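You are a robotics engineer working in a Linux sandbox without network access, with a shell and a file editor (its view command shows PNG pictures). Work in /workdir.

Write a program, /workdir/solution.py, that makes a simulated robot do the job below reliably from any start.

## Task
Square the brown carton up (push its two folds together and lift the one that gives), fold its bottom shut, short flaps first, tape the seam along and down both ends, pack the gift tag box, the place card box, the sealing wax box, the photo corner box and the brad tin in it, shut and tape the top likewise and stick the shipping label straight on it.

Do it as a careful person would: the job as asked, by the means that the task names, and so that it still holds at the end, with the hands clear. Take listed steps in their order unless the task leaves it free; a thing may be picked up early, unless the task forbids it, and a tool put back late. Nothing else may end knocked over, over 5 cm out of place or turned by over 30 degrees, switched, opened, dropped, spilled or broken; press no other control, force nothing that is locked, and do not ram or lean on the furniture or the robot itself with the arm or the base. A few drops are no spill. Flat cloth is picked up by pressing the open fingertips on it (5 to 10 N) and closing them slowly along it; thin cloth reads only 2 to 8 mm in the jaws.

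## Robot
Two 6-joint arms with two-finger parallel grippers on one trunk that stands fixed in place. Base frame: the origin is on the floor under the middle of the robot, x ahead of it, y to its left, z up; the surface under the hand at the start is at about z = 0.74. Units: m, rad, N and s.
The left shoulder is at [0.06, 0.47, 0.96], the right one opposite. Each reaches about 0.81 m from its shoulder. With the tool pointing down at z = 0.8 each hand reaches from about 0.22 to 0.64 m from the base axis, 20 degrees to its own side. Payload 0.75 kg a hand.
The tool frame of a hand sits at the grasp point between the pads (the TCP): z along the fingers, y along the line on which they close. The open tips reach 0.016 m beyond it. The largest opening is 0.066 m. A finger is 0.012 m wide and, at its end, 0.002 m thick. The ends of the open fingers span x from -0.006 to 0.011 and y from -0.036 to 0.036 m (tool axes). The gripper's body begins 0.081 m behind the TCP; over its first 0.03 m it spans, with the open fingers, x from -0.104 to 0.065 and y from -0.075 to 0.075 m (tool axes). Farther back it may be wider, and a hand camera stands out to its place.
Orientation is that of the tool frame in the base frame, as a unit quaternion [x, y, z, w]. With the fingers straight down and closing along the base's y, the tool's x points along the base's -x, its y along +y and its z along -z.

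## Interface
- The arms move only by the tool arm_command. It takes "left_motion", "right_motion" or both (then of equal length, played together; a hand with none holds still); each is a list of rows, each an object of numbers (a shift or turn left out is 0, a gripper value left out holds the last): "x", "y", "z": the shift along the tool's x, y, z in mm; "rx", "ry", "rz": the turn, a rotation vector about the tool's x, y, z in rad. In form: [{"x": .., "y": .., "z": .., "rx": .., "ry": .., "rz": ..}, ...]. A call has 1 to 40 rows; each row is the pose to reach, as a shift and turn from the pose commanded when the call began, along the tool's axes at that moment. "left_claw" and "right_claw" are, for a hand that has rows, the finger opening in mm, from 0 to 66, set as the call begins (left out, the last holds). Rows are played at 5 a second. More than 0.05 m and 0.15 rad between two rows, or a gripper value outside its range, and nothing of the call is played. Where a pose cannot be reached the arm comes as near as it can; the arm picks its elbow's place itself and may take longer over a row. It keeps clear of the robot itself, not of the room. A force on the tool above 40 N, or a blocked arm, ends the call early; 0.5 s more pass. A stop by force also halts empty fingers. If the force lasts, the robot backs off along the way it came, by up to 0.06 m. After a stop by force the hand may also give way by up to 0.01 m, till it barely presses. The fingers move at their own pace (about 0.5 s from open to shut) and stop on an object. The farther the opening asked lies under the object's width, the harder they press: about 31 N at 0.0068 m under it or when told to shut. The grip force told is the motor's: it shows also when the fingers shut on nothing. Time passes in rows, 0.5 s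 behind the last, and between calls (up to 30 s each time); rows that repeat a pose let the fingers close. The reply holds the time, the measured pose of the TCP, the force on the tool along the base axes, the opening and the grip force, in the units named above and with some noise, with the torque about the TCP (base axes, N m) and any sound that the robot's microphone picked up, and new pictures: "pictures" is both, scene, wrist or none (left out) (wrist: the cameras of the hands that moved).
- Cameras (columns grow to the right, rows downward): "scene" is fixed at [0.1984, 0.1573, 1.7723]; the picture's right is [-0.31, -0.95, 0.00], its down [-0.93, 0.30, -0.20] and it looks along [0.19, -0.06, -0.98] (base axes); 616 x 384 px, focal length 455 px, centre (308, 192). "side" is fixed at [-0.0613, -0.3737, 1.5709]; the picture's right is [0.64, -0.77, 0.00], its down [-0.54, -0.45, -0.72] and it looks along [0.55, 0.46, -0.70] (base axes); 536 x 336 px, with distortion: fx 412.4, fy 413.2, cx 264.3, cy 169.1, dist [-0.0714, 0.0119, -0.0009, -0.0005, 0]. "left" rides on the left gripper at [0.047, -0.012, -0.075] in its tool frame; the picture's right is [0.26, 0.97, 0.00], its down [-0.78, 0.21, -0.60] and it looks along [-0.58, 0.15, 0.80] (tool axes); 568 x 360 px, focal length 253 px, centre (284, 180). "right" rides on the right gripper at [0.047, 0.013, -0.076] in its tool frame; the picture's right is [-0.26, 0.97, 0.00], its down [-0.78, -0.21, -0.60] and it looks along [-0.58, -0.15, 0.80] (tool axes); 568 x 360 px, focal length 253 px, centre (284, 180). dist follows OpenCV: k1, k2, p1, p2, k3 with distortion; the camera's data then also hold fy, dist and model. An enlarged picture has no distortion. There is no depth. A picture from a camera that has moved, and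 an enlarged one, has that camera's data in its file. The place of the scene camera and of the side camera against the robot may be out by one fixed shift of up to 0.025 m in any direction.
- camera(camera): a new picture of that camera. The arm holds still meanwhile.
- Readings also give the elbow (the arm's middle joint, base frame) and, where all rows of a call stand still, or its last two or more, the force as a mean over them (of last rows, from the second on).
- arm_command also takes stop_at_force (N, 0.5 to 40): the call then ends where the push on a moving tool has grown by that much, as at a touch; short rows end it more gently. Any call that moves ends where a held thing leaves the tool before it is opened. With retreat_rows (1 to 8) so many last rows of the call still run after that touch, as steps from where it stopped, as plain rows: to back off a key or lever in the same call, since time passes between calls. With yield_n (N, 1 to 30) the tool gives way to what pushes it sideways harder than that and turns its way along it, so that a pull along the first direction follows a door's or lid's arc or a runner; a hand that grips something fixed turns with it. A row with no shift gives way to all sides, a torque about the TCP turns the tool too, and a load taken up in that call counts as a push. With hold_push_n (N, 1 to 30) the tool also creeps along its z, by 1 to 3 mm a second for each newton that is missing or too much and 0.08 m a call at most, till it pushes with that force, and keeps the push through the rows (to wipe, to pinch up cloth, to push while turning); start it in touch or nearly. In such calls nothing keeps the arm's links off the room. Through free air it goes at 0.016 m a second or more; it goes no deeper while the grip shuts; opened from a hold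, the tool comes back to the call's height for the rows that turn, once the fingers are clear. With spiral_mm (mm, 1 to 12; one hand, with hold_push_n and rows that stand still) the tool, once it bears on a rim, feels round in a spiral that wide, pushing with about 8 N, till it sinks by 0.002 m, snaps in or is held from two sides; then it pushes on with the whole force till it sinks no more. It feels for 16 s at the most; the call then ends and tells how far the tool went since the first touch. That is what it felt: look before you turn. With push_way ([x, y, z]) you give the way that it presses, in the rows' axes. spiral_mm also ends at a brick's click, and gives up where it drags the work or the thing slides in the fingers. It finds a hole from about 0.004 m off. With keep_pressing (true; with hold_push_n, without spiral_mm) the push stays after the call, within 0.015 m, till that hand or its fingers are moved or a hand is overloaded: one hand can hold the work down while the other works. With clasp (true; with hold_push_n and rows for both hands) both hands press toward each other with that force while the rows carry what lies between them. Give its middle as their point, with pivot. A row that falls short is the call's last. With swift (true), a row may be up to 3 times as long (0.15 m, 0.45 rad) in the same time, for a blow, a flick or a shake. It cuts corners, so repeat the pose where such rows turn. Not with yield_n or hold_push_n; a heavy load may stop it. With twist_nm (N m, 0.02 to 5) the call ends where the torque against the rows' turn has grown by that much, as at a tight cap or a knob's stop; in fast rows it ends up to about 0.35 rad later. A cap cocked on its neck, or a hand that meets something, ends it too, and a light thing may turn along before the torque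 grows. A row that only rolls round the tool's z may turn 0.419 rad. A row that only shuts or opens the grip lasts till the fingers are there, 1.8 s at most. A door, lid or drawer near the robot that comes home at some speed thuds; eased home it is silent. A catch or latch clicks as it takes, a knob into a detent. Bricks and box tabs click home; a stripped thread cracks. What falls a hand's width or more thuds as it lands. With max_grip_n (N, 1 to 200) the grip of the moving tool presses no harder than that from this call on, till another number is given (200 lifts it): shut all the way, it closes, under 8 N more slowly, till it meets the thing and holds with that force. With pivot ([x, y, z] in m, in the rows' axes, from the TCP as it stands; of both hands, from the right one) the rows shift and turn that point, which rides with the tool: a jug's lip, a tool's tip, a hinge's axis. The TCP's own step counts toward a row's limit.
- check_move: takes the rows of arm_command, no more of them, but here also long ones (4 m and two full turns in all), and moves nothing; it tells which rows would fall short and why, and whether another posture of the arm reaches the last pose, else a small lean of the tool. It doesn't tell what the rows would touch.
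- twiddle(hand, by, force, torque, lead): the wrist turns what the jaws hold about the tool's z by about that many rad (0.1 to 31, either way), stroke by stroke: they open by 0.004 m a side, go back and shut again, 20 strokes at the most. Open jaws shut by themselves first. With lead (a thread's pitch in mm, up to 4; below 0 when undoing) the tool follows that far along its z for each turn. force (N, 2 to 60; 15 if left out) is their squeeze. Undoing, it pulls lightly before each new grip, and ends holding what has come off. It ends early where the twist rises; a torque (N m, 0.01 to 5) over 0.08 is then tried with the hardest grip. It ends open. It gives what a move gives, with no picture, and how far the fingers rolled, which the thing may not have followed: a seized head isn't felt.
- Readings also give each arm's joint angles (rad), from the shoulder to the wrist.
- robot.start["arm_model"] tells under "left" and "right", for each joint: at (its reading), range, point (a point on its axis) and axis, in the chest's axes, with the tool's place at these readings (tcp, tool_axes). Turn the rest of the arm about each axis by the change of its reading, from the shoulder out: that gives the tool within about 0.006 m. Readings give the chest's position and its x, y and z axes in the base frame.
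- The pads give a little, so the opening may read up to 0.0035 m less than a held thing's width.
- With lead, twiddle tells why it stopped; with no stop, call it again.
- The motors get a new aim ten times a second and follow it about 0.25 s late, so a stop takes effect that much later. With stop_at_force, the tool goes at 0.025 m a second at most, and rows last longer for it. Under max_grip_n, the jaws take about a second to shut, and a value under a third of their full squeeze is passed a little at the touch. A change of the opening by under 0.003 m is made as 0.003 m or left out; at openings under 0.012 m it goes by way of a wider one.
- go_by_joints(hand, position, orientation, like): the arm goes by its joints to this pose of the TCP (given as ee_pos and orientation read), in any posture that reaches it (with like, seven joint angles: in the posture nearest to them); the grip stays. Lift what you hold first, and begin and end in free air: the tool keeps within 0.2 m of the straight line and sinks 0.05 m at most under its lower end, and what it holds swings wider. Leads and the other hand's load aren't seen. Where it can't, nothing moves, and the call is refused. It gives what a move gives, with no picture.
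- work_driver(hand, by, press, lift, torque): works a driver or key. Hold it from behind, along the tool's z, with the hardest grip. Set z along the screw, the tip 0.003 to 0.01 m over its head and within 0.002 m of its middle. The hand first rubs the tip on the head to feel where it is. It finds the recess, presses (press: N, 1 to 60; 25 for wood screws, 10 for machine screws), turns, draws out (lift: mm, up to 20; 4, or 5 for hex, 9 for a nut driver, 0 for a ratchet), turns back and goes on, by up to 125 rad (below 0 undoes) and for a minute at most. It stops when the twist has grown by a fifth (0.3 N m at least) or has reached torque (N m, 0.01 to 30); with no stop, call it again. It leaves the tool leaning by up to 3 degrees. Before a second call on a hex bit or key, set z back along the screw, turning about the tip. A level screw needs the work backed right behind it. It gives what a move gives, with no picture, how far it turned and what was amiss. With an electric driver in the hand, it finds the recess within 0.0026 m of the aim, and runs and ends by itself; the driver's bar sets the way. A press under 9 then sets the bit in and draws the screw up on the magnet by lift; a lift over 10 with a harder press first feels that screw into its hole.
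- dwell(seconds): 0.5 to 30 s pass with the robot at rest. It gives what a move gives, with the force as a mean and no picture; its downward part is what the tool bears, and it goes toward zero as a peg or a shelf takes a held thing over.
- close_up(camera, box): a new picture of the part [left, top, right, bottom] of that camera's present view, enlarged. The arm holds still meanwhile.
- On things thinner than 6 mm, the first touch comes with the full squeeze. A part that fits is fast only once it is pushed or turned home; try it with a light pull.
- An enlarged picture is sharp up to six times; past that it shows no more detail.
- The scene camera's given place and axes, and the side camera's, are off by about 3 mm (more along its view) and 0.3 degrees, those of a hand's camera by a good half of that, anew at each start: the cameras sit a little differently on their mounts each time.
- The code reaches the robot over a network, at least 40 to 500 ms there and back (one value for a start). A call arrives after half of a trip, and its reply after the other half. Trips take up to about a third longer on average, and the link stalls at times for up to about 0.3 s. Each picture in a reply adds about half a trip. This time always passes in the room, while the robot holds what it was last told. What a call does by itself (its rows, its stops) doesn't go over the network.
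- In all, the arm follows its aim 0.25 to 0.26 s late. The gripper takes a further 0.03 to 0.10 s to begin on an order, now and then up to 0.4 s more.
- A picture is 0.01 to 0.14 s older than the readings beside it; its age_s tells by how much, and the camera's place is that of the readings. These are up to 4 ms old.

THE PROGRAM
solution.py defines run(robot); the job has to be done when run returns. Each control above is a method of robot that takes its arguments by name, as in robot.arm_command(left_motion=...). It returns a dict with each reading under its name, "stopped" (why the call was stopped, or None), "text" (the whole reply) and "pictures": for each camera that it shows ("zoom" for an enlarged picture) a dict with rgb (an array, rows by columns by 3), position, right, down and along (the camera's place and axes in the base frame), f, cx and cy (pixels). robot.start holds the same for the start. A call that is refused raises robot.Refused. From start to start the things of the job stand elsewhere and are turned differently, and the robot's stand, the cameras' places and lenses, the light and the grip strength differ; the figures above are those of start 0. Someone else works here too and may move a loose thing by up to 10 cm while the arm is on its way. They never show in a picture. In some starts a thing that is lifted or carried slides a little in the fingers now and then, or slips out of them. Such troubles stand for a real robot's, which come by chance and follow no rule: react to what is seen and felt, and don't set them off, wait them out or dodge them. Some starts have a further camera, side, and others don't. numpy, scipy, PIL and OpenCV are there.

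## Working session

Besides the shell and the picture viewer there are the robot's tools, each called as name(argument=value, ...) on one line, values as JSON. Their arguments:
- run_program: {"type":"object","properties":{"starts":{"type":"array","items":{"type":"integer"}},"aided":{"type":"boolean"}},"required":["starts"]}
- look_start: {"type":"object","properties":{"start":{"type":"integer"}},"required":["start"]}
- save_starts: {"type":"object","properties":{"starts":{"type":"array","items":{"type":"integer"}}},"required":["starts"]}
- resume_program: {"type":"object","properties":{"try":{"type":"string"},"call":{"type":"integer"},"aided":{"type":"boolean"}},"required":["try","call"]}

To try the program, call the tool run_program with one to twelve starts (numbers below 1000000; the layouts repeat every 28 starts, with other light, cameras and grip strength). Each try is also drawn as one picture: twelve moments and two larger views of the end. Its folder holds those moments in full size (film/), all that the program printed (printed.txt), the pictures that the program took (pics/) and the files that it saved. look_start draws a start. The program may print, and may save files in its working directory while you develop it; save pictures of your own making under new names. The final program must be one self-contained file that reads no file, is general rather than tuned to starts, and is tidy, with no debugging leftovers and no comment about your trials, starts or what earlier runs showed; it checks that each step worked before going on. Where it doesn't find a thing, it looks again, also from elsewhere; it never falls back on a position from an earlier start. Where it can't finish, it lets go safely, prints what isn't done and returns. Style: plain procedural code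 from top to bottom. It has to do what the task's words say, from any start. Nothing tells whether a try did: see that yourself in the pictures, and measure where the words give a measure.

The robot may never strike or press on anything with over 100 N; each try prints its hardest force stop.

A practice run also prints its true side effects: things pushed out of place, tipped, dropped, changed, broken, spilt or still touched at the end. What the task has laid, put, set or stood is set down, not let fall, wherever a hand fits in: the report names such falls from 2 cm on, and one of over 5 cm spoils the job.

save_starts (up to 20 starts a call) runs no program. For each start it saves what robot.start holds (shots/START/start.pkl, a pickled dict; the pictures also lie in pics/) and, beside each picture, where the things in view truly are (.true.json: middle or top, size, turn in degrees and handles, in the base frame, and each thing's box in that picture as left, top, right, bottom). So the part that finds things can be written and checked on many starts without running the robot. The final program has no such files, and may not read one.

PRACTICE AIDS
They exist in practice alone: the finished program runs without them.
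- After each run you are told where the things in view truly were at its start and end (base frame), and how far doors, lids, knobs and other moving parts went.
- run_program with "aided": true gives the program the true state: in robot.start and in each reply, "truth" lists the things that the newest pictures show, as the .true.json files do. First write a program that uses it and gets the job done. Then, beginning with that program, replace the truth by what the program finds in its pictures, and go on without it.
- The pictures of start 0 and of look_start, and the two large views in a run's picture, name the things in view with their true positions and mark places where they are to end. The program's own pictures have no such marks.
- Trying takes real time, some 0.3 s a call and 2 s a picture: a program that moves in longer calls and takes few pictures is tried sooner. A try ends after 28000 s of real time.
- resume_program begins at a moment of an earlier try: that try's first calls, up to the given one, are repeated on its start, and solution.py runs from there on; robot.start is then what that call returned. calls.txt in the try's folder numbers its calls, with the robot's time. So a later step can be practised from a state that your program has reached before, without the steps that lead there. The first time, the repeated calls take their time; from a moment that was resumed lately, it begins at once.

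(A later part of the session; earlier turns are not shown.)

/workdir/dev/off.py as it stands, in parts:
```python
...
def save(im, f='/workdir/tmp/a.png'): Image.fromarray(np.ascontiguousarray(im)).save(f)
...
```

run_program(starts=[176,177,180,181,182,183,184,185,186,188,189,190])

```text
start 176: the program ran to its end; ended at 1339 s after 906 calls; force stops 1, the hardest at 48 N; side effects: none; picture: runs/180_start176/film.png
truly, at the start (base frame, m): brown carton middle [0.48, 0.19, 0.742], turned -90.0 degrees; gift tag box middle [0.57, 0.49, 0.759], turned -93.0 degrees; brown carton inside top [0.438, 0.19, 0.818], turned -90.0 degrees; place card box middle [0.57, 0.4, 0.76], turned -87.0 degrees; sealing wax box middle [0.435, 0.49, 0.757], turned -87.0 degrees; photo corner box middle [0.46, 0.4, 0.758], turned -93.0 degrees; brad tin middle [0.38, 0.4, 0.756], turned -90.0 degrees; shipping label middle [0.464, -0.325, 0.815], turned -90.0 degrees; brown carton back bottom flap middle [0.394, 0.04, 0.751], turned to 0.0 degrees (shut 90.0, open 0.0); order tray middle [0.485, 0.445, 0.745], turned -90.0 degrees; brown carton left bottom flap middle [0.398, 0.225, 0.748], turned to 0.0 degrees (shut 90.0, open 0.0); brown carton back wall middle [0.48, 0.04, 0.751], turned to 178.0 degrees (shut 90.0, open 0.0); brown carton left wall middle [0.48, 0.225, 0.748], turned to 2.0 degrees (shut 90.0, open 0.0); brown carton front bottom flap middle [0.394, 0.19, 0.742], turned to 0.0 degrees (shut 90.0, open 0.0); brown carton left top flap middle [0.563, 0.225, 0.748], turned to 0.0 degrees (shut 90.0, open 0.0); blue tape gun middle [0.496, -0.164, 0.769], turned 0.0 degrees
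truly, at the end (base frame, m): brown carton middle [0.27, 0.105, 0.79], turned 90.0 degrees; gift tag box middle [0.358, 0.083, 0.76], turned -87.0 degrees; brown carton inside top [0.346, 0.105, 0.748], turned 90.0 degrees; place card box middle [0.349, 0.104, 0.787], turned -88.0 degrees; sealing wax box middle [0.357, 0.137, 0.758], turned -87.0 degrees; photo corner box middle [0.319, 0.106, 0.815], turned -88.0 degrees; brad tin middle [0.377, 0.108, 0.813], turned -87.0 degrees; shipping label middle [0.464, -0.325, 0.815], turned -90.0 degrees; order tray middle [0.485, 0.445, 0.745], turned -90.0 degrees
truly, parts that move: brown carton back bottom flap turns from 90 (shut) to 0 (open) degrees: 0 at the start, -1.5 to 90.8 on the way, 90 at the end; brown carton left bottom flap turns from 90 (shut) to 0 (open) degrees: 0 at the start, 0 to 165.4 on the way, 89.7 at the end; brown carton back wall turns from 90 (shut) to 0 (open) degrees: 178 at the start, 55.7 to 178 on the way, 92.6 at the end; brown carton left wall turns from 90 (shut) to 0 (open) degrees: 2 at the start, 2 to 124.3 on the way, 87.4 at the end; brown carton front bottom flap turns from 90 (shut) to 0 (open) degrees: 0 at the start, -1.4 to 90.7 on the way, 90 at the end; brown carton left top flap turns from 90 (shut) to 0 (open) degrees: 0 at the start, 0 to 166.8 on the way, 96.6 at the end; brown carton back top flap turns from 90 (shut) to 0 (open) degrees: 0 at the start, -0.9 to 90.5 on the way, 53.1 at the end; brown carton front top flap turns from 90 (shut) to 0 (open) degrees: 0 at the start, -1.5 to 90.5 on the way, 53.2 at the end
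Stopped, as a joint of the right arm would come to its end. Not done: taping its top from one end, turning it round, taping its top from the other end, sticking the label on, putting the tape gun back.

start 177: the program ran to its end; ended at 1701 s after 946 calls; force stops 0; side effects: none; picture: runs/180_start177/film.png
truly, at the start (base frame, m): brown carton middle [0.45, 0.024, 0.742], turned -93.0 degrees; gift tag box middle [0.578, 0.337, 0.759], turned -92.0 degrees; brown carton inside top [0.408, 0.027, 0.818], turned -93.0 degrees; place card box middle [0.579, 0.247, 0.76], turned -86.0 degrees; sealing wax box middle [0.443, 0.334, 0.757], turned -86.0 degrees; photo corner box middle [0.469, 0.245, 0.758], turned -92.0 degrees; brad tin middle [0.389, 0.243, 0.756], turned -89.0 degrees; shipping label middle [0.456, -0.488, 0.815], turned -110.0 degrees; order tray middle [0.493, 0.29, 0.745], turned -89.0 degrees; brown carton back bottom flap middle [0.356, -0.12, 0.751], turned to 0.0 degrees (shut 90.0, open 0.0); brown carton front bottom flap middle [0.364, 0.029, 0.742], turned to 0.0 degrees (shut 90.0, open 0.0); brown carton left bottom flap middle [0.37, 0.064, 0.748], turned to 0.0 degrees (shut 90.0, open 0.0); brown carton back wall middle [0.442, -0.125, 0.751], turned to 178.0 degrees (shut 90.0, open 0.0); brown carton right wall middle [0.44, -0.16, 0.744], turned to 2.0 degrees (shut 90.0, open 0.0); brown carton left wall middle [0.452, 0.06, 0.748], turned to 2.0 degrees (shut 90.0, open 0.0); brown carton back top flap middle [0.528, -0.13, 0.751], turned to 0.0 degrees (shut 90.0, open 0.0)
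truly, at the end (base frame, m): brown carton middle [0.41, 0.062, 0.79], turned -21.0 degrees; gift tag box middle [0.355, -0.013, 0.76], turned 161.0 degrees; brown carton inside top [0.382, -0.009, 0.748], turned -21.0 degrees; place card box middle [0.375, -0.013, 0.787], turned 163.0 degrees; sealing wax box middle [0.407, -0.026, 0.758], turned 161.0 degrees; photo corner box middle [0.388, 0.014, 0.815], turned 161.0 degrees; brad tin middle [0.378, -0.04, 0.812], turned 162.0 degrees; shipping label middle [0.375, -0.027, 0.84], turned -112.0 degrees; label feeder middle [0.481, -0.497, 0.777], turned -110.0 degrees
truly, parts that move: brown carton back bottom flap turns from 90 (shut) to 0 (open) degrees: 0 at the start, -1.5 to 90.7 on the way, 90 at the end; brown carton front bottom flap turns from 90 (shut) to 0 (open) degrees: 0 at the start, -1.4 to 90.7 on the way, 90 at the end; brown carton left bottom flap turns from 90 (shut) to 0 (open) degrees: 0 at the start, 0 to 161.8 on the way, 89.7 at the end; brown carton back wall turns from 90 (shut) to 0 (open) degrees: 178 at the start, 56.4 to 178 on the way, 92.6 at the end; brown carton right wall turns from 90 (shut) to 0 (open) degrees: 2 at the start, 2 to 123.6 on the way, 87.4 at the end; brown carton left wall turns from 90 (shut) to 0 (open) degrees: 2 at the start, 2 to 123.6 on the way, 87.4 at the end; brown carton back top flap turns from 90 (shut) to 0 (open) degrees: 0 at the start, -0.2 to 90.4 on the way, 90.4 at the end; brown carton front top flap turns from 90 (shut) to 0 (open) degrees: 0 at the start, -0.2 to 90.5 on the way, 90.4 at the end

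start 180: the program ran to its end; ended at 1380 s after 850 calls; force stops 0; side effects: none; picture: runs/180_start180/film.png
truly, at the start (base frame, m): brown carton middle [0.443, 0.088, 0.742], turned -105.0 degrees; gift tag box middle [0.519, 0.372, 0.759], turned -93.0 degrees; brown carton inside top [0.403, 0.099, 0.818], turned -105.0 degrees; place card box middle [0.519, 0.282, 0.76], turned -87.0 degrees; sealing wax box middle [0.384, 0.373, 0.757], turned -87.0 degrees; photo corner box middle [0.409, 0.282, 0.758], turned -93.0 degrees; brad tin middle [0.329, 0.283, 0.756], turned -90.0 degrees; shipping label middle [0.341, -0.436, 0.815], turned -102.0 degrees; brown carton back bottom flap middle [0.32, -0.034, 0.751], turned to 0.0 degrees (shut 90.0, open 0.0); brown carton back wall middle [0.404, -0.056, 0.751], turned to 178.0 degrees (shut 90.0, open 0.0); brown carton back top flap middle [0.487, -0.079, 0.751], turned to 0.0 degrees (shut 90.0, open 0.0); brown carton front bottom flap middle [0.36, 0.111, 0.742], turned to 0.0 degrees (shut 90.0, open 0.0); order tray middle [0.434, 0.327, 0.745], turned -90.0 degrees; brown carton left bottom flap middle [0.373, 0.144, 0.748], turned to 0.0 degrees (shut 90.0, open 0.0); brown carton left wall middle [0.452, 0.122, 0.748], turned to 2.0 degrees (shut 90.0, open 0.0); brown carton front top flap middle [0.526, 0.065, 0.742], turned to 0.0 degrees (shut 90.0, open 0.0)
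truly, at the end (base frame, m): brown carton middle [0.398, 0.108, 0.79], turned -23.0 degrees; gift tag box middle [0.344, 0.035, 0.76], turned 159.0 degrees; brown carton inside top [0.368, 0.037, 0.748], turned -23.0 degrees; place card box middle [0.366, 0.031, 0.787], turned 160.0 degrees; sealing wax box middle [0.393, 0.015, 0.758], turned 159.0 degrees; photo corner box middle [0.376, 0.056, 0.815], turned 159.0 degrees; brad tin middle [0.361, 0.004, 0.813], turned 160.0 degrees; shipping label middle [0.367, 0.017, 0.84], turned -113.0 degrees; label feeder middle [0.366, -0.441, 0.777], turned -102.0 degrees
truly, parts that move: brown carton back bottom flap turns from 90 (shut) to 0 (open) degrees: 0 at the start, -1.5 to 90.6 on the way, 90 at the end; brown carton back wall turns from 90 (shut) to 0 (open) degrees: 178 at the start, 55.3 to 178 on the way, 92.6 at the end; brown carton back top flap turns from 90 (shut) to 0 (open) degrees: 0 at the start, -0.4 to 90.4 on the way, 90.3 at the end; brown carton front bottom flap turns from 90 (shut) to 0 (open) degrees: 0 at the start, -1.4 to 90.4 on the way, 90 at the end; brown carton left bottom flap turns from 90 (shut) to 0 (open) degrees: 0 at the start, 0 to 161.2 on the way, 89.7 at the end; brown carton left wall turns from 90 (shut) to 0 (open) degrees: 2 at the start, 2 to 124.7 on the way, 87.4 at the end; brown carton front top flap turns from 90 (shut) to 0 (open) degrees: 0 at the start, -0.9 to 90.5 on the way, 90.4 at the end; brown carton left top flap turns from 90 (shut) to 0 (open) degrees: 0 at the start, 0 to 161.5 on the way, 94.8 at the end

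start 181: the program ran to its end; ended at 1482 s after 865 calls; force stops 0; side effects: none; picture: runs/180_start181/film.png
truly, at the start (base frame, m): brown carton middle [0.48, 0.09, 0.742], turned -90.0 degrees; gift tag box middle [0.57, 0.39, 0.759], turned -93.0 degrees; brown carton inside top [0.438, 0.09, 0.818], turned -90.0 degrees; place card box middle [0.57, 0.3, 0.76], turned -87.0 degrees; sealing wax box middle [0.435, 0.39, 0.757], turned -87.0 degrees; photo corner box middle [0.46, 0.3, 0.758], turned -93.0 degrees; brad tin middle [0.38, 0.3, 0.756], turned -90.0 degrees; shipping label middle [0.464, -0.425, 0.815], turned -90.0 degrees; label feeder middle [0.49, -0.425, 0.777], turned -90.0 degrees; order tray middle [0.485, 0.345, 0.745], turned -90.0 degrees; checked napkin middle [0.659, -0.584, 0.76], its own corners [[0.587, -0.535, 0.741], [0.628, -0.643, 0.741], [0.627, -0.62, 0.778], [0.715, -0.463, 0.743]], 22% lying open; brown carton left bottom flap middle [0.398, 0.125, 0.748], turned to 0.0 degrees (shut 90.0, open 0.0); brown carton left wall middle [0.48, 0.125, 0.748], turned to 2.0 degrees (shut 90.0, open 0.0); brown carton front bottom flap middle [0.394, 0.09, 0.742], turned to 0.0 degrees (shut 90.0, open 0.0); brown carton left top flap middle [0.563, 0.125, 0.748], turned to 0.0 degrees (shut 90.0, open 0.0); blue tape gun middle [0.496, -0.265, 0.769], turned 0.0 degrees
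truly, at the end (base frame, m): gift tag box middle [0.356, 0.056, 0.76], turned 160.0 degrees; brown carton inside top [0.379, 0.061, 0.748], turned -20.0 degrees; place card box middle [0.379, 0.057, 0.787], turned 163.0 degrees; sealing wax box middle [0.405, 0.042, 0.758], turned 162.0 degrees; photo corner box middle [0.389, 0.082, 0.815], turned 162.0 degrees; brad tin middle [0.373, 0.029, 0.813], turned 162.0 degrees; shipping label middle [0.373, 0.047, 0.84], turned -111.0 degrees; label feeder middle [0.49, -0.425, 0.777], turned -90.0 degrees
truly, parts that move: brown carton left bottom flap turns from 90 (shut) to 0 (open) degrees: 0 at the start, 0 to 161.8 on the way, 89.7 at the end; brown carton left wall turns from 90 (shut) to 0 (open) degrees: 2 at the start, 2 to 125.1 on the way, 87.4 at the end; brown carton front bottom flap turns from 90 (shut) to 0 (open) degrees: 0 at the start, -1.4 to 90.4 on the way, 90 at the end; brown carton left top flap turns from 90 (shut) to 0 (open) degrees: 0 at the start, 0 to 172 on the way, 98.7 at the end; brown carton front top flap turns from 90 (shut) to 0 (open) degrees: 0 at the start, -1.4 to 90.5 on the way, 90.5 at the end; brown carton back bottom flap turns from 90 (shut) to 0 (open) degrees: 0 at the start, -1.5 to 90.6 on the way, 90 at the end; brown carton back wall turns from 90 (shut) to 0 (open) degrees: 178 at the start, 54.9 to 178 on the way, 92.6 at the end; brown carton back top flap turns from 90 (shut) to 0 (open) degrees: 0 at the start, -1.3 to 90.5 on the way, 90.4 at the end

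start 182: the program ran to its end; ended at 1320 s after 866 calls; force stops 0; side effects: none; picture: runs/180_start182/film.png
truly, at the start (base frame, m): brown carton middle [0.465, 0.162, 0.742], turned -83.0 degrees; gift tag box middle [0.52, 0.44, 0.759], turned -93.0 degrees; brown carton inside top [0.424, 0.157, 0.818], turned -83.0 degrees; place card box middle [0.52, 0.35, 0.76], turned -87.0 degrees; sealing wax box middle [0.385, 0.44, 0.757], turned -87.0 degrees; photo corner box middle [0.41, 0.35, 0.758], turned -93.0 degrees; brad tin middle [0.33, 0.35, 0.756], turned -90.0 degrees; shipping label middle [0.448, -0.367, 0.815], turned -113.0 degrees; brown carton back bottom flap middle [0.399, 0.003, 0.751], turned to 0.0 degrees (shut 90.0, open 0.0); brown carton back wall middle [0.484, 0.014, 0.751], turned to 178.0 degrees (shut 90.0, open 0.0); blue tape gun middle [0.418, -0.193, 0.769], turned -6.0 degrees; brown carton front bottom flap middle [0.38, 0.152, 0.742], turned to 0.0 degrees (shut 90.0, open 0.0); order tray middle [0.435, 0.395, 0.745], turned -90.0 degrees; brown carton left bottom flap middle [0.379, 0.187, 0.748], turned to 0.0 degrees (shut 90.0, open 0.0); brown carton back top flap middle [0.57, 0.025, 0.751], turned to 0.0 degrees (shut 90.0, open 0.0); brown carton left wall middle [0.461, 0.197, 0.748], turned to 2.0 degrees (shut 90.0, open 0.0)
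truly, at the end (base frame, m): brown carton middle [0.394, 0.134, 0.79], turned -21.0 degrees; gift tag box middle [0.341, 0.057, 0.76], turned 161.0 degrees; brown carton inside top [0.366, 0.062, 0.748], turned -21.0 degrees; place card box middle [0.365, 0.059, 0.787], turned 161.0 degrees; sealing wax box middle [0.39, 0.043, 0.758], turned 161.0 degrees; photo corner box middle [0.376, 0.081, 0.815], turned 160.0 degrees; brad tin middle [0.358, 0.026, 0.813], turned 161.0 degrees; shipping label middle [0.363, 0.044, 0.84], turned -112.0 degrees; order tray middle [0.435, 0.395, 0.745], turned -90.0 degrees
truly, parts that move: brown carton back bottom flap turns from 90 (shut) to 0 (open) degrees: 0 at the start, -1.5 to 90.5 on the way, 90 at the end; brown carton back wall turns from 90 (shut) to 0 (open) degrees: 178 at the start, 57.2 to 178 on the way, 92.6 at the end; brown carton front bottom flap turns from 90 (shut) to 0 (open) degrees: 0 at the start, -1.3 to 90.4 on the way, 90 at the end; brown carton left bottom flap turns from 90 (shut) to 0 (open) degrees: 0 at the start, 0 to 159.4 on the way, 89.7 at the end; brown carton back top flap turns from 90 (shut) to 0 (open) degrees: 0 at the start, -0.4 to 90.5 on the way, 90.4 at the end; brown carton left wall turns from 90 (shut) to 0 (open) degrees: 2 at the start, 2 to 122.8 on the way, 87.4 at the end; brown carton front top flap turns from 90 (shut) to 0 (open) degrees: 0 at the start, -0.9 to 90.5 on the way, 90.5 at the end; brown carton left top flap turns from 90 (shut) to 0 (open) degrees: 0 at the start, 0 to 168.3 on the way, 97.7 at the end

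start 183: the program ran to its end; ended at 1503 s after 838 calls; force stops 0; side effects: none; picture: runs/180_start183/film.png
truly, at the start (base frame, m): brown carton middle [0.436, 0.148, 0.742], turned -90.0 degrees; gift tag box middle [0.518, 0.432, 0.759], turned -94.0 degrees; brown carton inside top [0.394, 0.148, 0.818], turned -90.0 degrees; place card box middle [0.517, 0.342, 0.76], turned -88.0 degrees; sealing wax box middle [0.383, 0.433, 0.757], turned -88.0 degrees; photo corner box middle [0.407, 0.343, 0.758], turned -94.0 degrees; brad tin middle [0.327, 0.344, 0.756], turned -91.0 degrees; shipping label middle [0.365, -0.387, 0.815], turned -82.0 degrees; order tray middle [0.432, 0.388, 0.745], turned -91.0 degrees; brown carton back bottom flap middle [0.35, -0.002, 0.751], turned to 0.0 degrees (shut 90.0, open 0.0); brown carton left bottom flap middle [0.353, 0.183, 0.748], turned to 0.0 degrees (shut 90.0, open 0.0); brown carton back wall middle [0.436, -0.002, 0.751], turned to 178.0 degrees (shut 90.0, open 0.0); brown carton left wall middle [0.436, 0.183, 0.748], turned to 2.0 degrees (shut 90.0, open 0.0); brown carton front bottom flap middle [0.349, 0.148, 0.742], turned to 0.0 degrees (shut 90.0, open 0.0); brown carton left top flap middle [0.518, 0.184, 0.748], turned to 0.0 degrees (shut 90.0, open 0.0); brown carton back top flap middle [0.522, -0.001, 0.751], turned to 0.0 degrees (shut 90.0, open 0.0)
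truly, at the end (base frame, m): brown carton middle [0.383, 0.098, 0.79], turned -21.0 degrees; gift tag box middle [0.329, 0.022, 0.76], turned 160.0 degrees; brown carton inside top [0.355, 0.026, 0.748], turned -21.0 degrees; place card box middle [0.352, 0.019, 0.787], turned 161.0 degrees; sealing wax box middle [0.382, 0.003, 0.758], turned 161.0 degrees; photo corner box middle [0.366, 0.042, 0.815], turned 161.0 degrees; brad tin middle [0.35, -0.013, 0.812], turned 160.0 degrees; shipping label middle [0.355, 0.008, 0.84], turned -112.0 degrees; label feeder middle [0.391, -0.383, 0.777], turned -82.0 degrees
truly, parts that move: brown carton back bottom flap turns from 90 (shut) to 0 (open) degrees: 0 at the start, -1.5 to 90.6 on the way, 90 at the end; brown carton left bottom flap turns from 90 (shut) to 0 (open) degrees: 0 at the start, 0 to 160.3 on the way, 89.7 at the end; brown carton back wall turns from 90 (shut) to 0 (open) degrees: 178 at the start, 53.9 to 178 on the way, 92.6 at the end; brown carton left wall turns from 90 (shut) to 0 (open) degrees: 2 at the start, 2 to 126.1 on the way, 87.4 at the end; brown carton front bottom flap turns from 90 (shut) to 0 (open) degrees: 0 at the start, -1.4 to 90.5 on the way, 90 at the end; brown carton left top flap turns from 90 (shut) to 0 (open) degrees: 0 at the start, 0 to 165.6 on the way, 98.7 at the end; brown carton back top flap turns from 90 (shut) to 0 (open) degrees: 0 at the start, -0.1 to 90.5 on the way, 90.4 at the end; brown carton front top flap turns from 90 (shut) to 0 (open) degrees: 0 at the start, -0.6 to 90.6 on the way, 90.5 at the end

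start 184: the program ran to its end; ended at 1395 s after 913 calls; force stops 0; side effects: none; picture: runs/180_start184/film.png
truly, at the start (base frame, m): brown carton middle [0.471, 0.147, 0.742], turned -109.0 degrees; gift tag box middle [0.514, 0.437, 0.759], turned -91.0 degrees; brown carton inside top [0.431, 0.16, 0.818], turned -109.0 degrees; place card box middle [0.517, 0.347, 0.76], turned -85.0 degrees; sealing wax box middle [0.379, 0.432, 0.757], turned -85.0 degrees; photo corner box middle [0.407, 0.343, 0.758], turned -91.0 degrees; brad tin middle [0.327, 0.34, 0.756], turned -88.0 degrees; shipping label middle [0.396, -0.366, 0.815], turned -87.0 degrees; label feeder middle [0.421, -0.364, 0.777], turned -87.0 degrees; checked napkin middle [0.609, -0.534, 0.76], its own corners [[0.537, -0.485, 0.741], [0.578, -0.593, 0.741], [0.577, -0.57, 0.778], [0.665, -0.413, 0.743]], 22% lying open; order tray middle [0.431, 0.389, 0.745], turned -88.0 degrees; brown carton left bottom flap middle [0.404, 0.206, 0.748], turned to 0.0 degrees (shut 90.0, open 0.0); brown carton front bottom flap middle [0.389, 0.174, 0.742], turned to 0.0 degrees (shut 90.0, open 0.0); brown carton left wall middle [0.482, 0.18, 0.748], turned to 2.0 degrees (shut 90.0, open 0.0); blue tape gun middle [0.408, -0.209, 0.769], turned 6.0 degrees; brown carton left top flap middle [0.56, 0.153, 0.748], turned to 0.0 degrees (shut 90.0, open 0.0)
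truly, at the end (base frame, m): brown carton middle [0.38, 0.147, 0.79], turned -19.0 degrees; gift tag box middle [0.327, 0.067, 0.76], turned 162.0 degrees; brown carton inside top [0.354, 0.075, 0.748], turned -19.0 degrees; place card box middle [0.351, 0.07, 0.787], turned 163.0 degrees; sealing wax box middle [0.376, 0.053, 0.758], turned 162.0 degrees; photo corner box middle [0.363, 0.093, 0.815], turned 163.0 degrees; brad tin middle [0.348, 0.04, 0.813], turned 165.0 degrees; shipping label middle [0.353, 0.058, 0.84], turned -110.0 degrees
truly, parts that move: brown carton left bottom flap turns from 90 (shut) to 0 (open) degrees: 0 at the start, -0.2 to 164.9 on the way, 89.7 at the end; brown carton front bottom flap turns from 90 (shut) to 0 (open) degrees: 0 at the start, -1.3 to 90.5 on the way, 90 at the end; brown carton left wall turns from 90 (shut) to 0 (open) degrees: 2 at the start, 2 to 124.6 on the way, 87.4 at the end; brown carton left top flap turns from 90 (shut) to 0 (open) degrees: 0 at the start, -0.1 to 162.7 on the way, 96.7 at the end; brown carton back bottom flap turns from 90 (shut) to 0 (open) degrees: 0 at the start, -1.5 to 90.5 on the way, 90 at the end; brown carton front top flap turns from 90 (shut) to 0 (open) degrees: 0 at the start, -0.6 to 90.5 on the way, 90.5 at the end; brown carton back wall turns from 90 (shut) to 0 (open) degrees: 178 at the start, 55.4 to 178 on the way, 92.6 at the end; brown carton back top flap turns from 90 (shut) to 0 (open) degrees: 0 at the start, -0.4 to 90.5 on the way, 90.4 at the end

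start 185: the program ran to its end; ended at 1388 s after 849 calls; force stops 0; side effects: none; picture: runs/180_start185/film.png
truly, at the start (base frame, m): gift tag box middle [0.566, 0.382, 0.759], turned -91.0 degrees; brown carton inside top [0.451, 0.074, 0.818], turned -121.0 degrees; place card box middle [0.569, 0.292, 0.76], turned -85.0 degrees; sealing wax box middle [0.431, 0.377, 0.757], turned -85.0 degrees; photo corner box middle [0.459, 0.288, 0.758], turned -91.0 degrees; brad tin middle [0.379, 0.285, 0.756], turned -88.0 degrees; shipping label middle [0.474, -0.436, 0.815], turned -90.0 degrees; brown carton back bottom flap middle [0.336, -0.032, 0.751], turned to 0.0 degrees (shut 90.0, open 0.0); brown carton back wall middle [0.41, -0.077, 0.751], turned to 178.0 degrees (shut 90.0, open 0.0); brown carton right wall middle [0.391, -0.107, 0.744], turned to 2.0 degrees (shut 90.0, open 0.0); brown carton back top flap middle [0.484, -0.121, 0.751], turned to 0.0 degrees (shut 90.0, open 0.0); order tray middle [0.482, 0.334, 0.745], turned -88.0 degrees; brown carton front bottom flap middle [0.413, 0.096, 0.742], turned to 0.0 degrees (shut 90.0, open 0.0); brown carton left bottom flap middle [0.434, 0.124, 0.748], turned to 0.0 degrees (shut 90.0, open 0.0); brown carton left wall middle [0.505, 0.082, 0.748], turned to 2.0 degrees (shut 90.0, open 0.0); blue tape gun middle [0.52, -0.252, 0.769], turned 15.0 degrees
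truly, at the end (base frame, m): brown carton middle [0.411, 0.123, 0.79], turned -20.0 degrees; gift tag box middle [0.359, 0.045, 0.76], turned 163.0 degrees; brown carton inside top [0.385, 0.051, 0.748], turned -20.0 degrees; place card box middle [0.382, 0.048, 0.787], turned 164.0 degrees; sealing wax box middle [0.411, 0.03, 0.758], turned 163.0 degrees; photo corner box middle [0.393, 0.073, 0.815], turned 162.0 degrees; brad tin middle [0.375, 0.016, 0.813], turned 168.0 degrees; shipping label middle [0.381, 0.037, 0.84], turned -111.0 degrees; label feeder middle [0.5, -0.436, 0.777], turned -90.0 degrees
truly, parts that move: brown carton back bottom flap turns from 90 (shut) to 0 (open) degrees: 0 at the start, -1.5 to 90.8 on the way, 90 at the end; brown carton back wall turns from 90 (shut) to 0 (open) degrees: 178 at the start, 54.8 to 178 on the way, 92.6 at the end; brown carton right wall turns from 90 (shut) to 0 (open) degrees: 2 at the start, 2 to 125.2 on the way, 87.4 at the end; brown carton back top flap turns from 90 (shut) to 0 (open) degrees: 0 at the start, -0.5 to 90.4 on the way, 90.4 at the end; brown carton front bottom flap turns from 90 (shut) to 0 (open) degrees: 0 at the start, -1.4 to 90.7 on the way, 90 at the end; brown carton left bottom flap turns from 90 (shut) to 0 (open) degrees: 0 at the start, 0 to 160.4 on the way, 89.7 at the end; brown carton left wall turns from 90 (shut) to 0 (open) degrees: 2 at the start, 2 to 125.2 on the way, 87.4 at the end; brown carton front top flap turns from 90 (shut) to 0 (open) degrees: 0 at the start, -0.5 to 90.5 on the way, 90.5 at the end

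start 186: the program ran to its end; ended at 1378 s after 816 calls; force stops 0; side effects: none; picture: runs/180_start186/film.png
truly, at the start (base frame, m): brown carton middle [0.419, 0.068, 0.742], turned -113.0 degrees; gift tag box middle [0.343, 0.289, 0.759], turned 85.0 degrees; brown carton inside top [0.38, 0.085, 0.818], turned -113.0 degrees; place card box middle [0.347, 0.379, 0.76], turned 91.0 degrees; sealing wax box middle [0.478, 0.284, 0.757], turned 91.0 degrees; photo corner box middle [0.457, 0.375, 0.758], turned 85.0 degrees; brad tin middle [0.537, 0.372, 0.756], turned 88.0 degrees; shipping label middle [0.39, -0.417, 0.815], turned -109.0 degrees; brown carton back bottom flap middle [0.281, -0.037, 0.751], turned to 0.0 degrees (shut 90.0, open 0.0); order tray middle [0.43, 0.331, 0.745], turned 88.0 degrees; brown carton right bottom flap middle [0.271, -0.071, 0.744], turned to -0.0 degrees (shut 90.0, open 0.0); brown carton back wall middle [0.361, -0.07, 0.751], turned to 178.0 degrees (shut 90.0, open 0.0); brown carton right wall middle [0.347, -0.103, 0.744], turned to 2.0 degrees (shut 90.0, open 0.0); brown carton front bottom flap middle [0.339, 0.102, 0.742], turned to 0.0 degrees (shut 90.0, open 0.0); brown carton left bottom flap middle [0.356, 0.133, 0.748], turned to 0.0 degrees (shut 90.0, open 0.0); brown carton back top flap middle [0.441, -0.103, 0.751], turned to 0.0 degrees (shut 90.0, open 0.0)
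truly, at the end (base frame, m): brown carton middle [0.39, 0.134, 0.79], turned -22.0 degrees; gift tag box middle [0.334, 0.061, 0.76], turned -21.0 degrees; brown carton inside top [0.361, 0.063, 0.748], turned -22.0 degrees; place card box middle [0.358, 0.06, 0.787], turned -20.0 degrees; sealing wax box middle [0.387, 0.046, 0.758], turned -22.0 degrees; photo corner box middle [0.368, 0.082, 0.815], turned -21.0 degrees; brad tin middle [0.35, 0.03, 0.813], turned -23.0 degrees; shipping label middle [0.356, 0.047, 0.84], turned -113.0 degrees; label feeder middle [0.414, -0.426, 0.777], turned -109.0 degrees
truly, parts that move: brown carton back bottom flap turns from 90 (shut) to 0 (open) degrees: 0 at the start, -1.5 to 90.5 on the way, 90 at the end; brown carton right bottom flap turns from 90 (shut) to 0 (open) degrees: -0 at the start, -0 to 161.4 on the way, 89.7 at the end; brown carton back wall turns from 90 (shut) to 0 (open) degrees: 178 at the start, 55.9 to 178 on the way, 92.6 at the end; brown carton right wall turns from 90 (shut) to 0 (open) degrees: 2 at the start, 2 to 124.1 on the way, 87.4 at the end; brown carton front bottom flap turns from 90 (shut) to 0 (open) degrees: 0 at the start, -1.4 to 90.5 on the way, 90 at the end; brown carton left bottom flap turns from 90 (shut) to 0 (open) degrees: 0 at the start, 0 to 165.4 on the way, 89.7 at the end; brown carton back top flap turns from 90 (shut) to 0 (open) degrees: 0 at the start, -0.3 to 90.4 on the way, 90.4 at the end; brown carton left wall turns from 90 (shut) to 0 (open) degrees: 2 at the start, 2 to 124.1 on the way, 87.4 at the end

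start 188: the program ran to its end; ended at 1716 s after 879 calls; force stops 0; side effects: none; picture: runs/180_start188/film.png
truly, at the start (base frame, m): brown carton middle [0.48, 0.043, 0.742], turned -101.0 degrees; gift tag box middle [0.565, 0.33, 0.759], turned -93.0 degrees; brown carton inside top [0.438, 0.051, 0.818], turned -101.0 degrees; place card box middle [0.565, 0.24, 0.76], turned -87.0 degrees; sealing wax box middle [0.43, 0.33, 0.757], turned -87.0 degrees; photo corner box middle [0.455, 0.24, 0.758], turned -93.0 degrees; brad tin middle [0.375, 0.24, 0.756], turned -90.0 degrees; shipping label middle [0.511, -0.458, 0.815], turned -91.0 degrees; order tray middle [0.48, 0.285, 0.745], turned -90.0 degrees; brown carton back bottom flap middle [0.367, -0.088, 0.751], turned to 0.0 degrees (shut 90.0, open 0.0); brown carton left bottom flap middle [0.405, 0.093, 0.748], turned to 0.0 degrees (shut 90.0, open 0.0); brown carton left wall middle [0.486, 0.078, 0.748], turned to 2.0 degrees (shut 90.0, open 0.0); brown carton front bottom flap middle [0.395, 0.059, 0.742], turned to 0.0 degrees (shut 90.0, open 0.0); brown carton back wall middle [0.452, -0.104, 0.751], turned to 178.0 degrees (shut 90.0, open 0.0); brown carton left top flap middle [0.567, 0.063, 0.748], turned to 0.0 degrees (shut 90.0, open 0.0); brown carton front top flap middle [0.564, 0.027, 0.742], turned to 0.0 degrees (shut 90.0, open 0.0)
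truly, at the end (base frame, m): brown carton middle [0.407, 0.089, 0.79], turned -19.0 degrees; gift tag box middle [0.365, 0.034, 0.76], turned 163.0 degrees; brown carton inside top [0.382, 0.016, 0.748], turned -19.0 degrees; place card box middle [0.38, 0.012, 0.787], turned 163.0 degrees; sealing wax box middle [0.405, -0.009, 0.758], turned 163.0 degrees; photo corner box middle [0.392, 0.032, 0.815], turned 164.0 degrees; brad tin middle [0.377, -0.023, 0.812], turned 164.0 degrees; shipping label middle [0.382, -0.002, 0.84], turned -108.0 degrees
truly, parts that move: brown carton back bottom flap turns from 90 (shut) to 0 (open) degrees: 0 at the start, -1.5 to 90.7 on the way, 90 at the end; brown carton left bottom flap turns from 90 (shut) to 0 (open) degrees: 0 at the start, 0 to 160.6 on the way, 89.7 at the end; brown carton left wall turns from 90 (shut) to 0 (open) degrees: 2 at the start, 2 to 124.7 on the way, 87.4 at the end; brown carton front bottom flap turns from 90 (shut) to 0 (open) degrees: 0 at the start, -1.4 to 90.6 on the way, 90 at the end; brown carton back wall turns from 90 (shut) to 0 (open) degrees: 178 at the start, 55.3 to 178 on the way, 92.6 at the end; brown carton left top flap turns from 90 (shut) to 0 (open) degrees: 0 at the start, 0 to 158.4 on the way, 91.9 at the end; brown carton front top flap turns from 90 (shut) to 0 (open) degrees: 0 at the start, -0.4 to 90.4 on the way, 90.3 at the end; brown carton back top flap turns from 90 (shut) to 0 (open) degrees: 0 at the start, -1.3 to 90.4 on the way, 90.3 at the end

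start 189: the program ran to its end; ended at 1637 s after 1076 calls; force stops 0; side effects: none; picture: runs/180_start189/film.png
truly, at the start (base frame, m): brown carton middle [0.433, 0.187, 0.742], turned -69.0 degrees; gift tag box middle [0.554, 0.481, 0.759], turned -90.0 degrees; brown carton inside top [0.394, 0.172, 0.818], turned -69.0 degrees; place card box middle [0.559, 0.391, 0.76], turned -84.0 degrees; sealing wax box middle [0.419, 0.474, 0.757], turned -84.0 degrees; photo corner box middle [0.449, 0.385, 0.758], turned -90.0 degrees; brad tin middle [0.369, 0.381, 0.756], turned -87.0 degrees; shipping label middle [0.509, -0.352, 0.815], turned -73.0 degrees; brown carton back bottom flap middle [0.407, 0.016, 0.751], turned to 0.0 degrees (shut 90.0, open 0.0); brown carton front bottom flap middle [0.352, 0.156, 0.742], turned to 0.0 degrees (shut 90.0, open 0.0); brown carton left bottom flap middle [0.343, 0.19, 0.748], turned to 0.0 degrees (shut 90.0, open 0.0); order tray middle [0.471, 0.432, 0.745], turned -87.0 degrees; brown carton back wall middle [0.488, 0.048, 0.751], turned to 178.0 degrees (shut 90.0, open 0.0); brown carton left wall middle [0.42, 0.22, 0.748], turned to 2.0 degrees (shut 90.0, open 0.0); brown carton back top flap middle [0.568, 0.079, 0.751], turned to 0.0 degrees (shut 90.0, open 0.0); brown carton left top flap middle [0.497, 0.25, 0.748], turned to 0.0 degrees (shut 90.0, open 0.0)
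truly, at the end (base frame, m): brown carton middle [0.39, 0.155, 0.79], turned -20.0 degrees; gift tag box middle [0.338, 0.074, 0.76], turned 162.0 degrees; brown carton inside top [0.363, 0.083, 0.748], turned -20.0 degrees; place card box middle [0.362, 0.079, 0.787], turned 162.0 degrees; sealing wax box middle [0.389, 0.061, 0.758], turned 162.0 degrees; photo corner box middle [0.373, 0.101, 0.815], turned 161.0 degrees; brad tin middle [0.358, 0.049, 0.813], turned 165.0 degrees; shipping label middle [0.361, 0.064, 0.84], turned -111.0 degrees
truly, parts that move: brown carton back bottom flap turns from 90 (shut) to 0 (open) degrees: 0 at the start, -1.5 to 90.5 on the way, 90 at the end; brown carton front bottom flap turns from 90 (shut) to 0 (open) degrees: 0 at the start, -1.4 to 90.5 on the way, 90 at the end; brown carton left bottom flap turns from 90 (shut) to 0 (open) degrees: 0 at the start, 0 to 161.8 on the way, 89.7 at the end; brown carton back wall turns from 90 (shut) to 0 (open) degrees: 178 at the start, 51.2 to 178 on the way, 92.6 at the end; brown carton left wall turns from 90 (shut) to 0 (open) degrees: 2 at the start, 2 to 128.8 on the way, 87.4 at the end; brown carton back top flap turns from 90 (shut) to 0 (open) degrees: 0 at the start, -1.2 to 90.5 on the way, 90.4 at the end; brown carton left top flap turns from 90 (shut) to 0 (open) degrees: 0 at the start, -0.2 to 161.5 on the way, 94.7 at the end; brown carton front top flap turns from 90 (shut) to 0 (open) degrees: 0 at the start, -1.4 to 90.5 on the way, 90.4 at the end

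start 190: the program ran to its end; ended at 1406 s after 887 calls; force stops 0; side effects: none; picture: runs/180_start190/film.png
truly, at the start (base frame, m): brown carton middle [0.429, 0.092, 0.742], turned -93.0 degrees; gift tag box middle [0.52, 0.39, 0.759], turned -93.0 degrees; brown carton inside top [0.387, 0.094, 0.819], turned -93.0 degrees; place card box middle [0.52, 0.3, 0.76], turned -87.0 degrees; sealing wax box middle [0.385, 0.39, 0.757], turned -87.0 degrees; photo corner box middle [0.41, 0.3, 0.758], turned -93.0 degrees; brad tin middle [0.33, 0.3, 0.756], turned -90.0 degrees; shipping label middle [0.399, -0.458, 0.815], turned -75.0 degrees; brown carton back bottom flap middle [0.334, -0.053, 0.751], turned to 0.1 degrees (shut 90.0, open 0.0); brown carton back wall middle [0.421, -0.058, 0.751], turned to 178.0 degrees (shut 90.0, open 0.0); brown carton front bottom flap middle [0.343, 0.096, 0.742], turned to -0.1 degrees (shut 90.0, open 0.0); brown carton back top flap middle [0.507, -0.063, 0.751], turned to 0.1 degrees (shut 90.0, open 0.0); brown carton left bottom flap middle [0.349, 0.131, 0.748], turned to 0.1 degrees (shut 90.0, open 0.0); brown carton left wall middle [0.431, 0.127, 0.748], turned to 2.0 degrees (shut 90.0, open 0.0); blue tape gun middle [0.415, -0.242, 0.769], turned 0.0 degrees; brown carton front top flap middle [0.515, 0.087, 0.742], turned to -0.1 degrees (shut 90.0, open 0.0)
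truly, at the end (base frame, m): brown carton middle [0.39, 0.115, 0.79], turned -21.0 degrees; gift tag box middle [0.339, 0.038, 0.76], turned 160.0 degrees; brown carton inside top [0.362, 0.043, 0.748], turned -21.0 degrees; place card box middle [0.361, 0.038, 0.787], turned 162.0 degrees; sealing wax box middle [0.387, 0.019, 0.758], turned 161.0 degrees; photo corner box middle [0.373, 0.061, 0.815], turned 161.0 degrees; brad tin middle [0.357, 0.01, 0.813], turned 160.0 degrees; shipping label middle [0.359, 0.029, 0.84], turned -112.0 degrees; label feeder middle [0.424, -0.451, 0.777], turned -75.0 degrees
truly, parts that move: brown carton back bottom flap turns from 90 (shut) to 0 (open) degrees: 0.1 at the start, -1.5 to 90.5 on the way, 90 at the end; brown carton back wall turns from 90 (shut) to 0 (open) degrees: 178 at the start, 55.7 to 178 on the way, 92.6 at the end; brown carton front bottom flap turns from 90 (shut) to 0 (open) degrees: -0.1 at the start, -1.4 to 90.4 on the way, 90 at the end; brown carton back top flap turns from 90 (shut) to 0 (open) degrees: 0.1 at the start, 0.1 to 90.4 on the way, 90.4 at the end; brown carton left bottom flap turns from 90 (shut) to 0 (open) degrees: 0.1 at the start, 0 to 158.8 on the way, 89.7 at the end; brown carton left wall turns from 90 (shut) to 0 (open) degrees: 2 at the start, 2 to 124.3 on the way, 87.4 at the end; brown carton front top flap turns from 90 (shut) to 0 (open) degrees: -0.1 at the start, -0.1 to 90.4 on the way, 90.4 at the end; brown carton left top flap turns from 90 (shut) to 0 (open) degrees: 0.1 at the start, 0 to 160.8 on the way, 93 at the end
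```

```bash
cd /workdir && ls runs/180_start176 runs/180_start176/pics | head -30; ls runs/180_start176/pics | tail -12; cat runs/180_start176/printed.txt | head; wc -l runs/180_start176/calls.txt; grep -n -i "stop\|force" runs/180_start176/calls.txt | head -5; tail -5 runs/180_start176/calls.txt | cut -c1-300
```

```text
runs/180_start176:
calls.txt
film
film.png
pics
printed.txt
solution.py

runs/180_start176/pics:
000_left.json
000_left.png
000_right.json
000_right.png
000_scene.json
000_scene.png
000_side.json
000_side.png
005_scene.json
005_scene.png
006_zoom.json
006_zoom.png
008_left.json
008_left.png
010_left.json
010_left.png
014_left.json
014_left.png
016_left.json
016_left.png
019_left.json
939_zoom.json
939_zoom.png
940_zoom.json
940_zoom.png
941_zoom.json
941_zoom.png
954_zoom.json
954_zoom.png
955_zoom.json
955_zoom.png
956_zoom.json
956_zoom.png
Stopped, as a joint of the right arm would come to its end. Not done: taping its top from one end, turning it round, taping its top from the other end, sticking the label on, putting the tape gun back.
905 runs/180_start176/calls.txt
901 1333.7 s arm_command
902 1334.5 s arm_command
903 1336.2 s arm_command
904 1338.4 s go_by_joints
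905 1339.2 s go_by_joints
```

View /workdir/runs/180_start176/film.png

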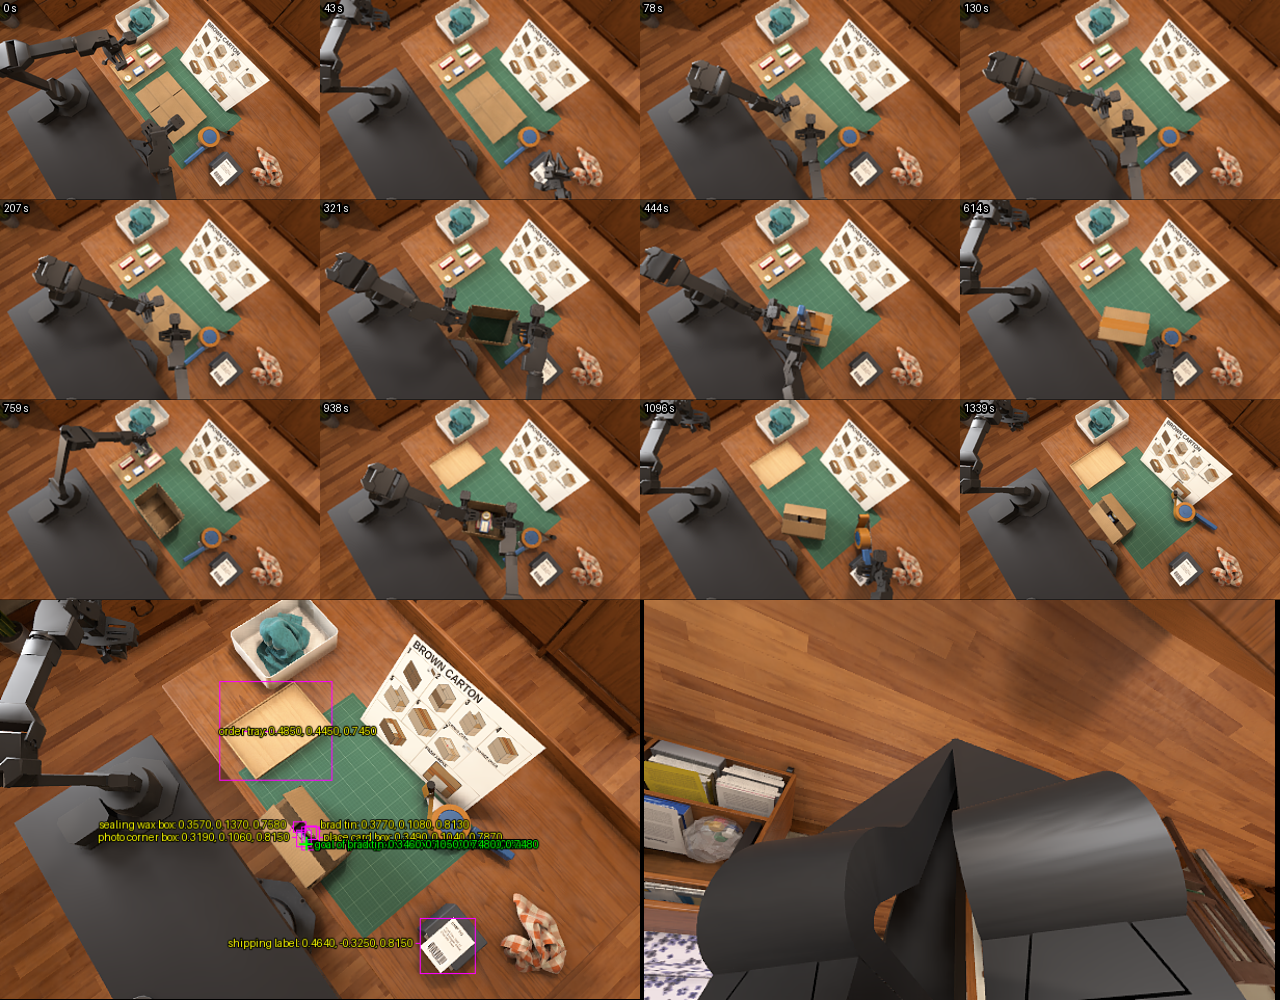

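```bash
cd /workdir && cat > tmp/v3.py <<'EOF'
import sys, glob, os, cv2, numpy as np
from PIL import Image
run, lo, hi, cols, w = sys.argv[1], int(sys.argv[2]), int(sys.argv[3]), int(sys.argv[4]), int(sys.argv[5]); step = int(sys.argv[6]) if len(sys.argv) > 6 else 1
fs = sorted(glob.glob(f'/workdir/runs/{run}/pics/*.png'), key=lambda f: int(os.path.basename(f).split('_')[0]))
fs = [f for f in fs if lo <= int(os.path.basename(f).split('_')[0]) <= hi][::step]
h = int(w * 0.625); ims = []
for f in fs:
    im = cv2.resize(np.array(Image.open(f).convert('RGB')), (w, h), interpolation=cv2.INTER_AREA); cv2.putText(im, os.path.basename(f)[:-4], (3, 14), 0, 0.45, (255, 255, 0), 1); ims.append(im)
while len(ims) % cols: ims.append(np.zeros((h, w, 3), np.uint8))
Image.fromarray(np.vstack([np.hstack(ims[i:i + cols]) for i in range(0, len(ims), cols)])).save('/workdir/tmp/a.png'); print(len(fs))
EOF
awk '$2>1040 && $2<1130' runs/180_start176/calls.txt | tr '\n' ';' | sed 's/arm_command/A/g;s/go_by_joints/J/g;s/ s / /g' | cut -c1-1500; ls runs/180_start176/pics/*.png | sed 's/.*\///' | awk -F_ '$1>730' | tr '\n' ' ' | sed 's/.png//g;s/_zoom//g'
```

```text
711 1040.5 A;712 1041.3 J;713 1042.4 A;714 1044.2 J;715 1045.5 J;716 1047.6 J;717 1049.5 J;718 1051.2 J;719 1053.8 J;720 1056.2 J;721 1058.0 J;722 1059.9 J;723 1060.7 A;724 1063.2 J;725 1065.3 A;726 1068.1 J;727 1068.2 close_up;728 1068.4 close_up;729 1068.6 close_up;730 1068.8 close_up;731 1072.7 close_up;732 1078.5 J;733 1079.6 A;734 1079.7 camera;735 1085.8 J;736 1085.8 close_up;737 1092.1 J;738 1093.2 A;739 1096.2 A;740 1097.4 A;741 1099.0 A;742 1101.0 J;743 1101.8 J;744 1101.8 close_up;745 1102.1 close_up;746 1102.2 close_up;747 1102.4 close_up;748 1106.3 close_up;749 1112.3 J;750 1113.4 A;751 1113.5 camera;752 1119.9 J;753 1119.9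 close_up;754 1125.6 J;755 1126.8 A;756 1129.7 A;
734_right 735 739_right 740 744 752_right 753 759_right 760 762_right 763 766_right 767 787 788 789 790 791 794_right 796 805 806 807 808 809 812_right 814 825 826 827 843 844 845 863 864 865 869_right 874_right 875 880_right 881 885 900 901 902 903 904 907_right 909 914 919 920 924 925 926 939 940 941 954 955 956 
```

```bash
cd /workdir && python3 tmp/v3.py 180_start176 734 830 6 215; awk '$2>985 && $2<1042' runs/180_start176/calls.txt | tr '\n' ';' | sed 's/arm_command/A/g;s/go_by_joints/J/g;s/ s / /g' | cut -c1-1500
```

```text
30
674 989.0 A;675 990.6 A;676 990.6 camera;677 990.7 close_up;678 992.5 J;679 994.4 J;680 996.2 J;681 996.2 camera;682 996.3 close_up;683 998.4 J;684 1000.1 J;685 1001.7 A;686 1001.7 close_up;687 1003.1 A;688 1004.7 A;689 1005.8 A;690 1007.0 A;691 1008.9 J;692 1010.8 J;693 1013.2 A;694 1013.2 camera;695 1013.3 close_up;696 1014.8 A;697 1016.9 J;698 1018.8 J;699 1020.6 J;700 1022.5 J;701 1022.5 camera;702 1022.6 close_up;703 1026.7 J;704 1026.7 camera;705 1026.8 close_up;706 1028.3 A;707 1031.8 J;708 1031.8 camera;709 1031.9 close_up;710 1033.7 A;711 1040.5 A;712 1041.3 J;
```

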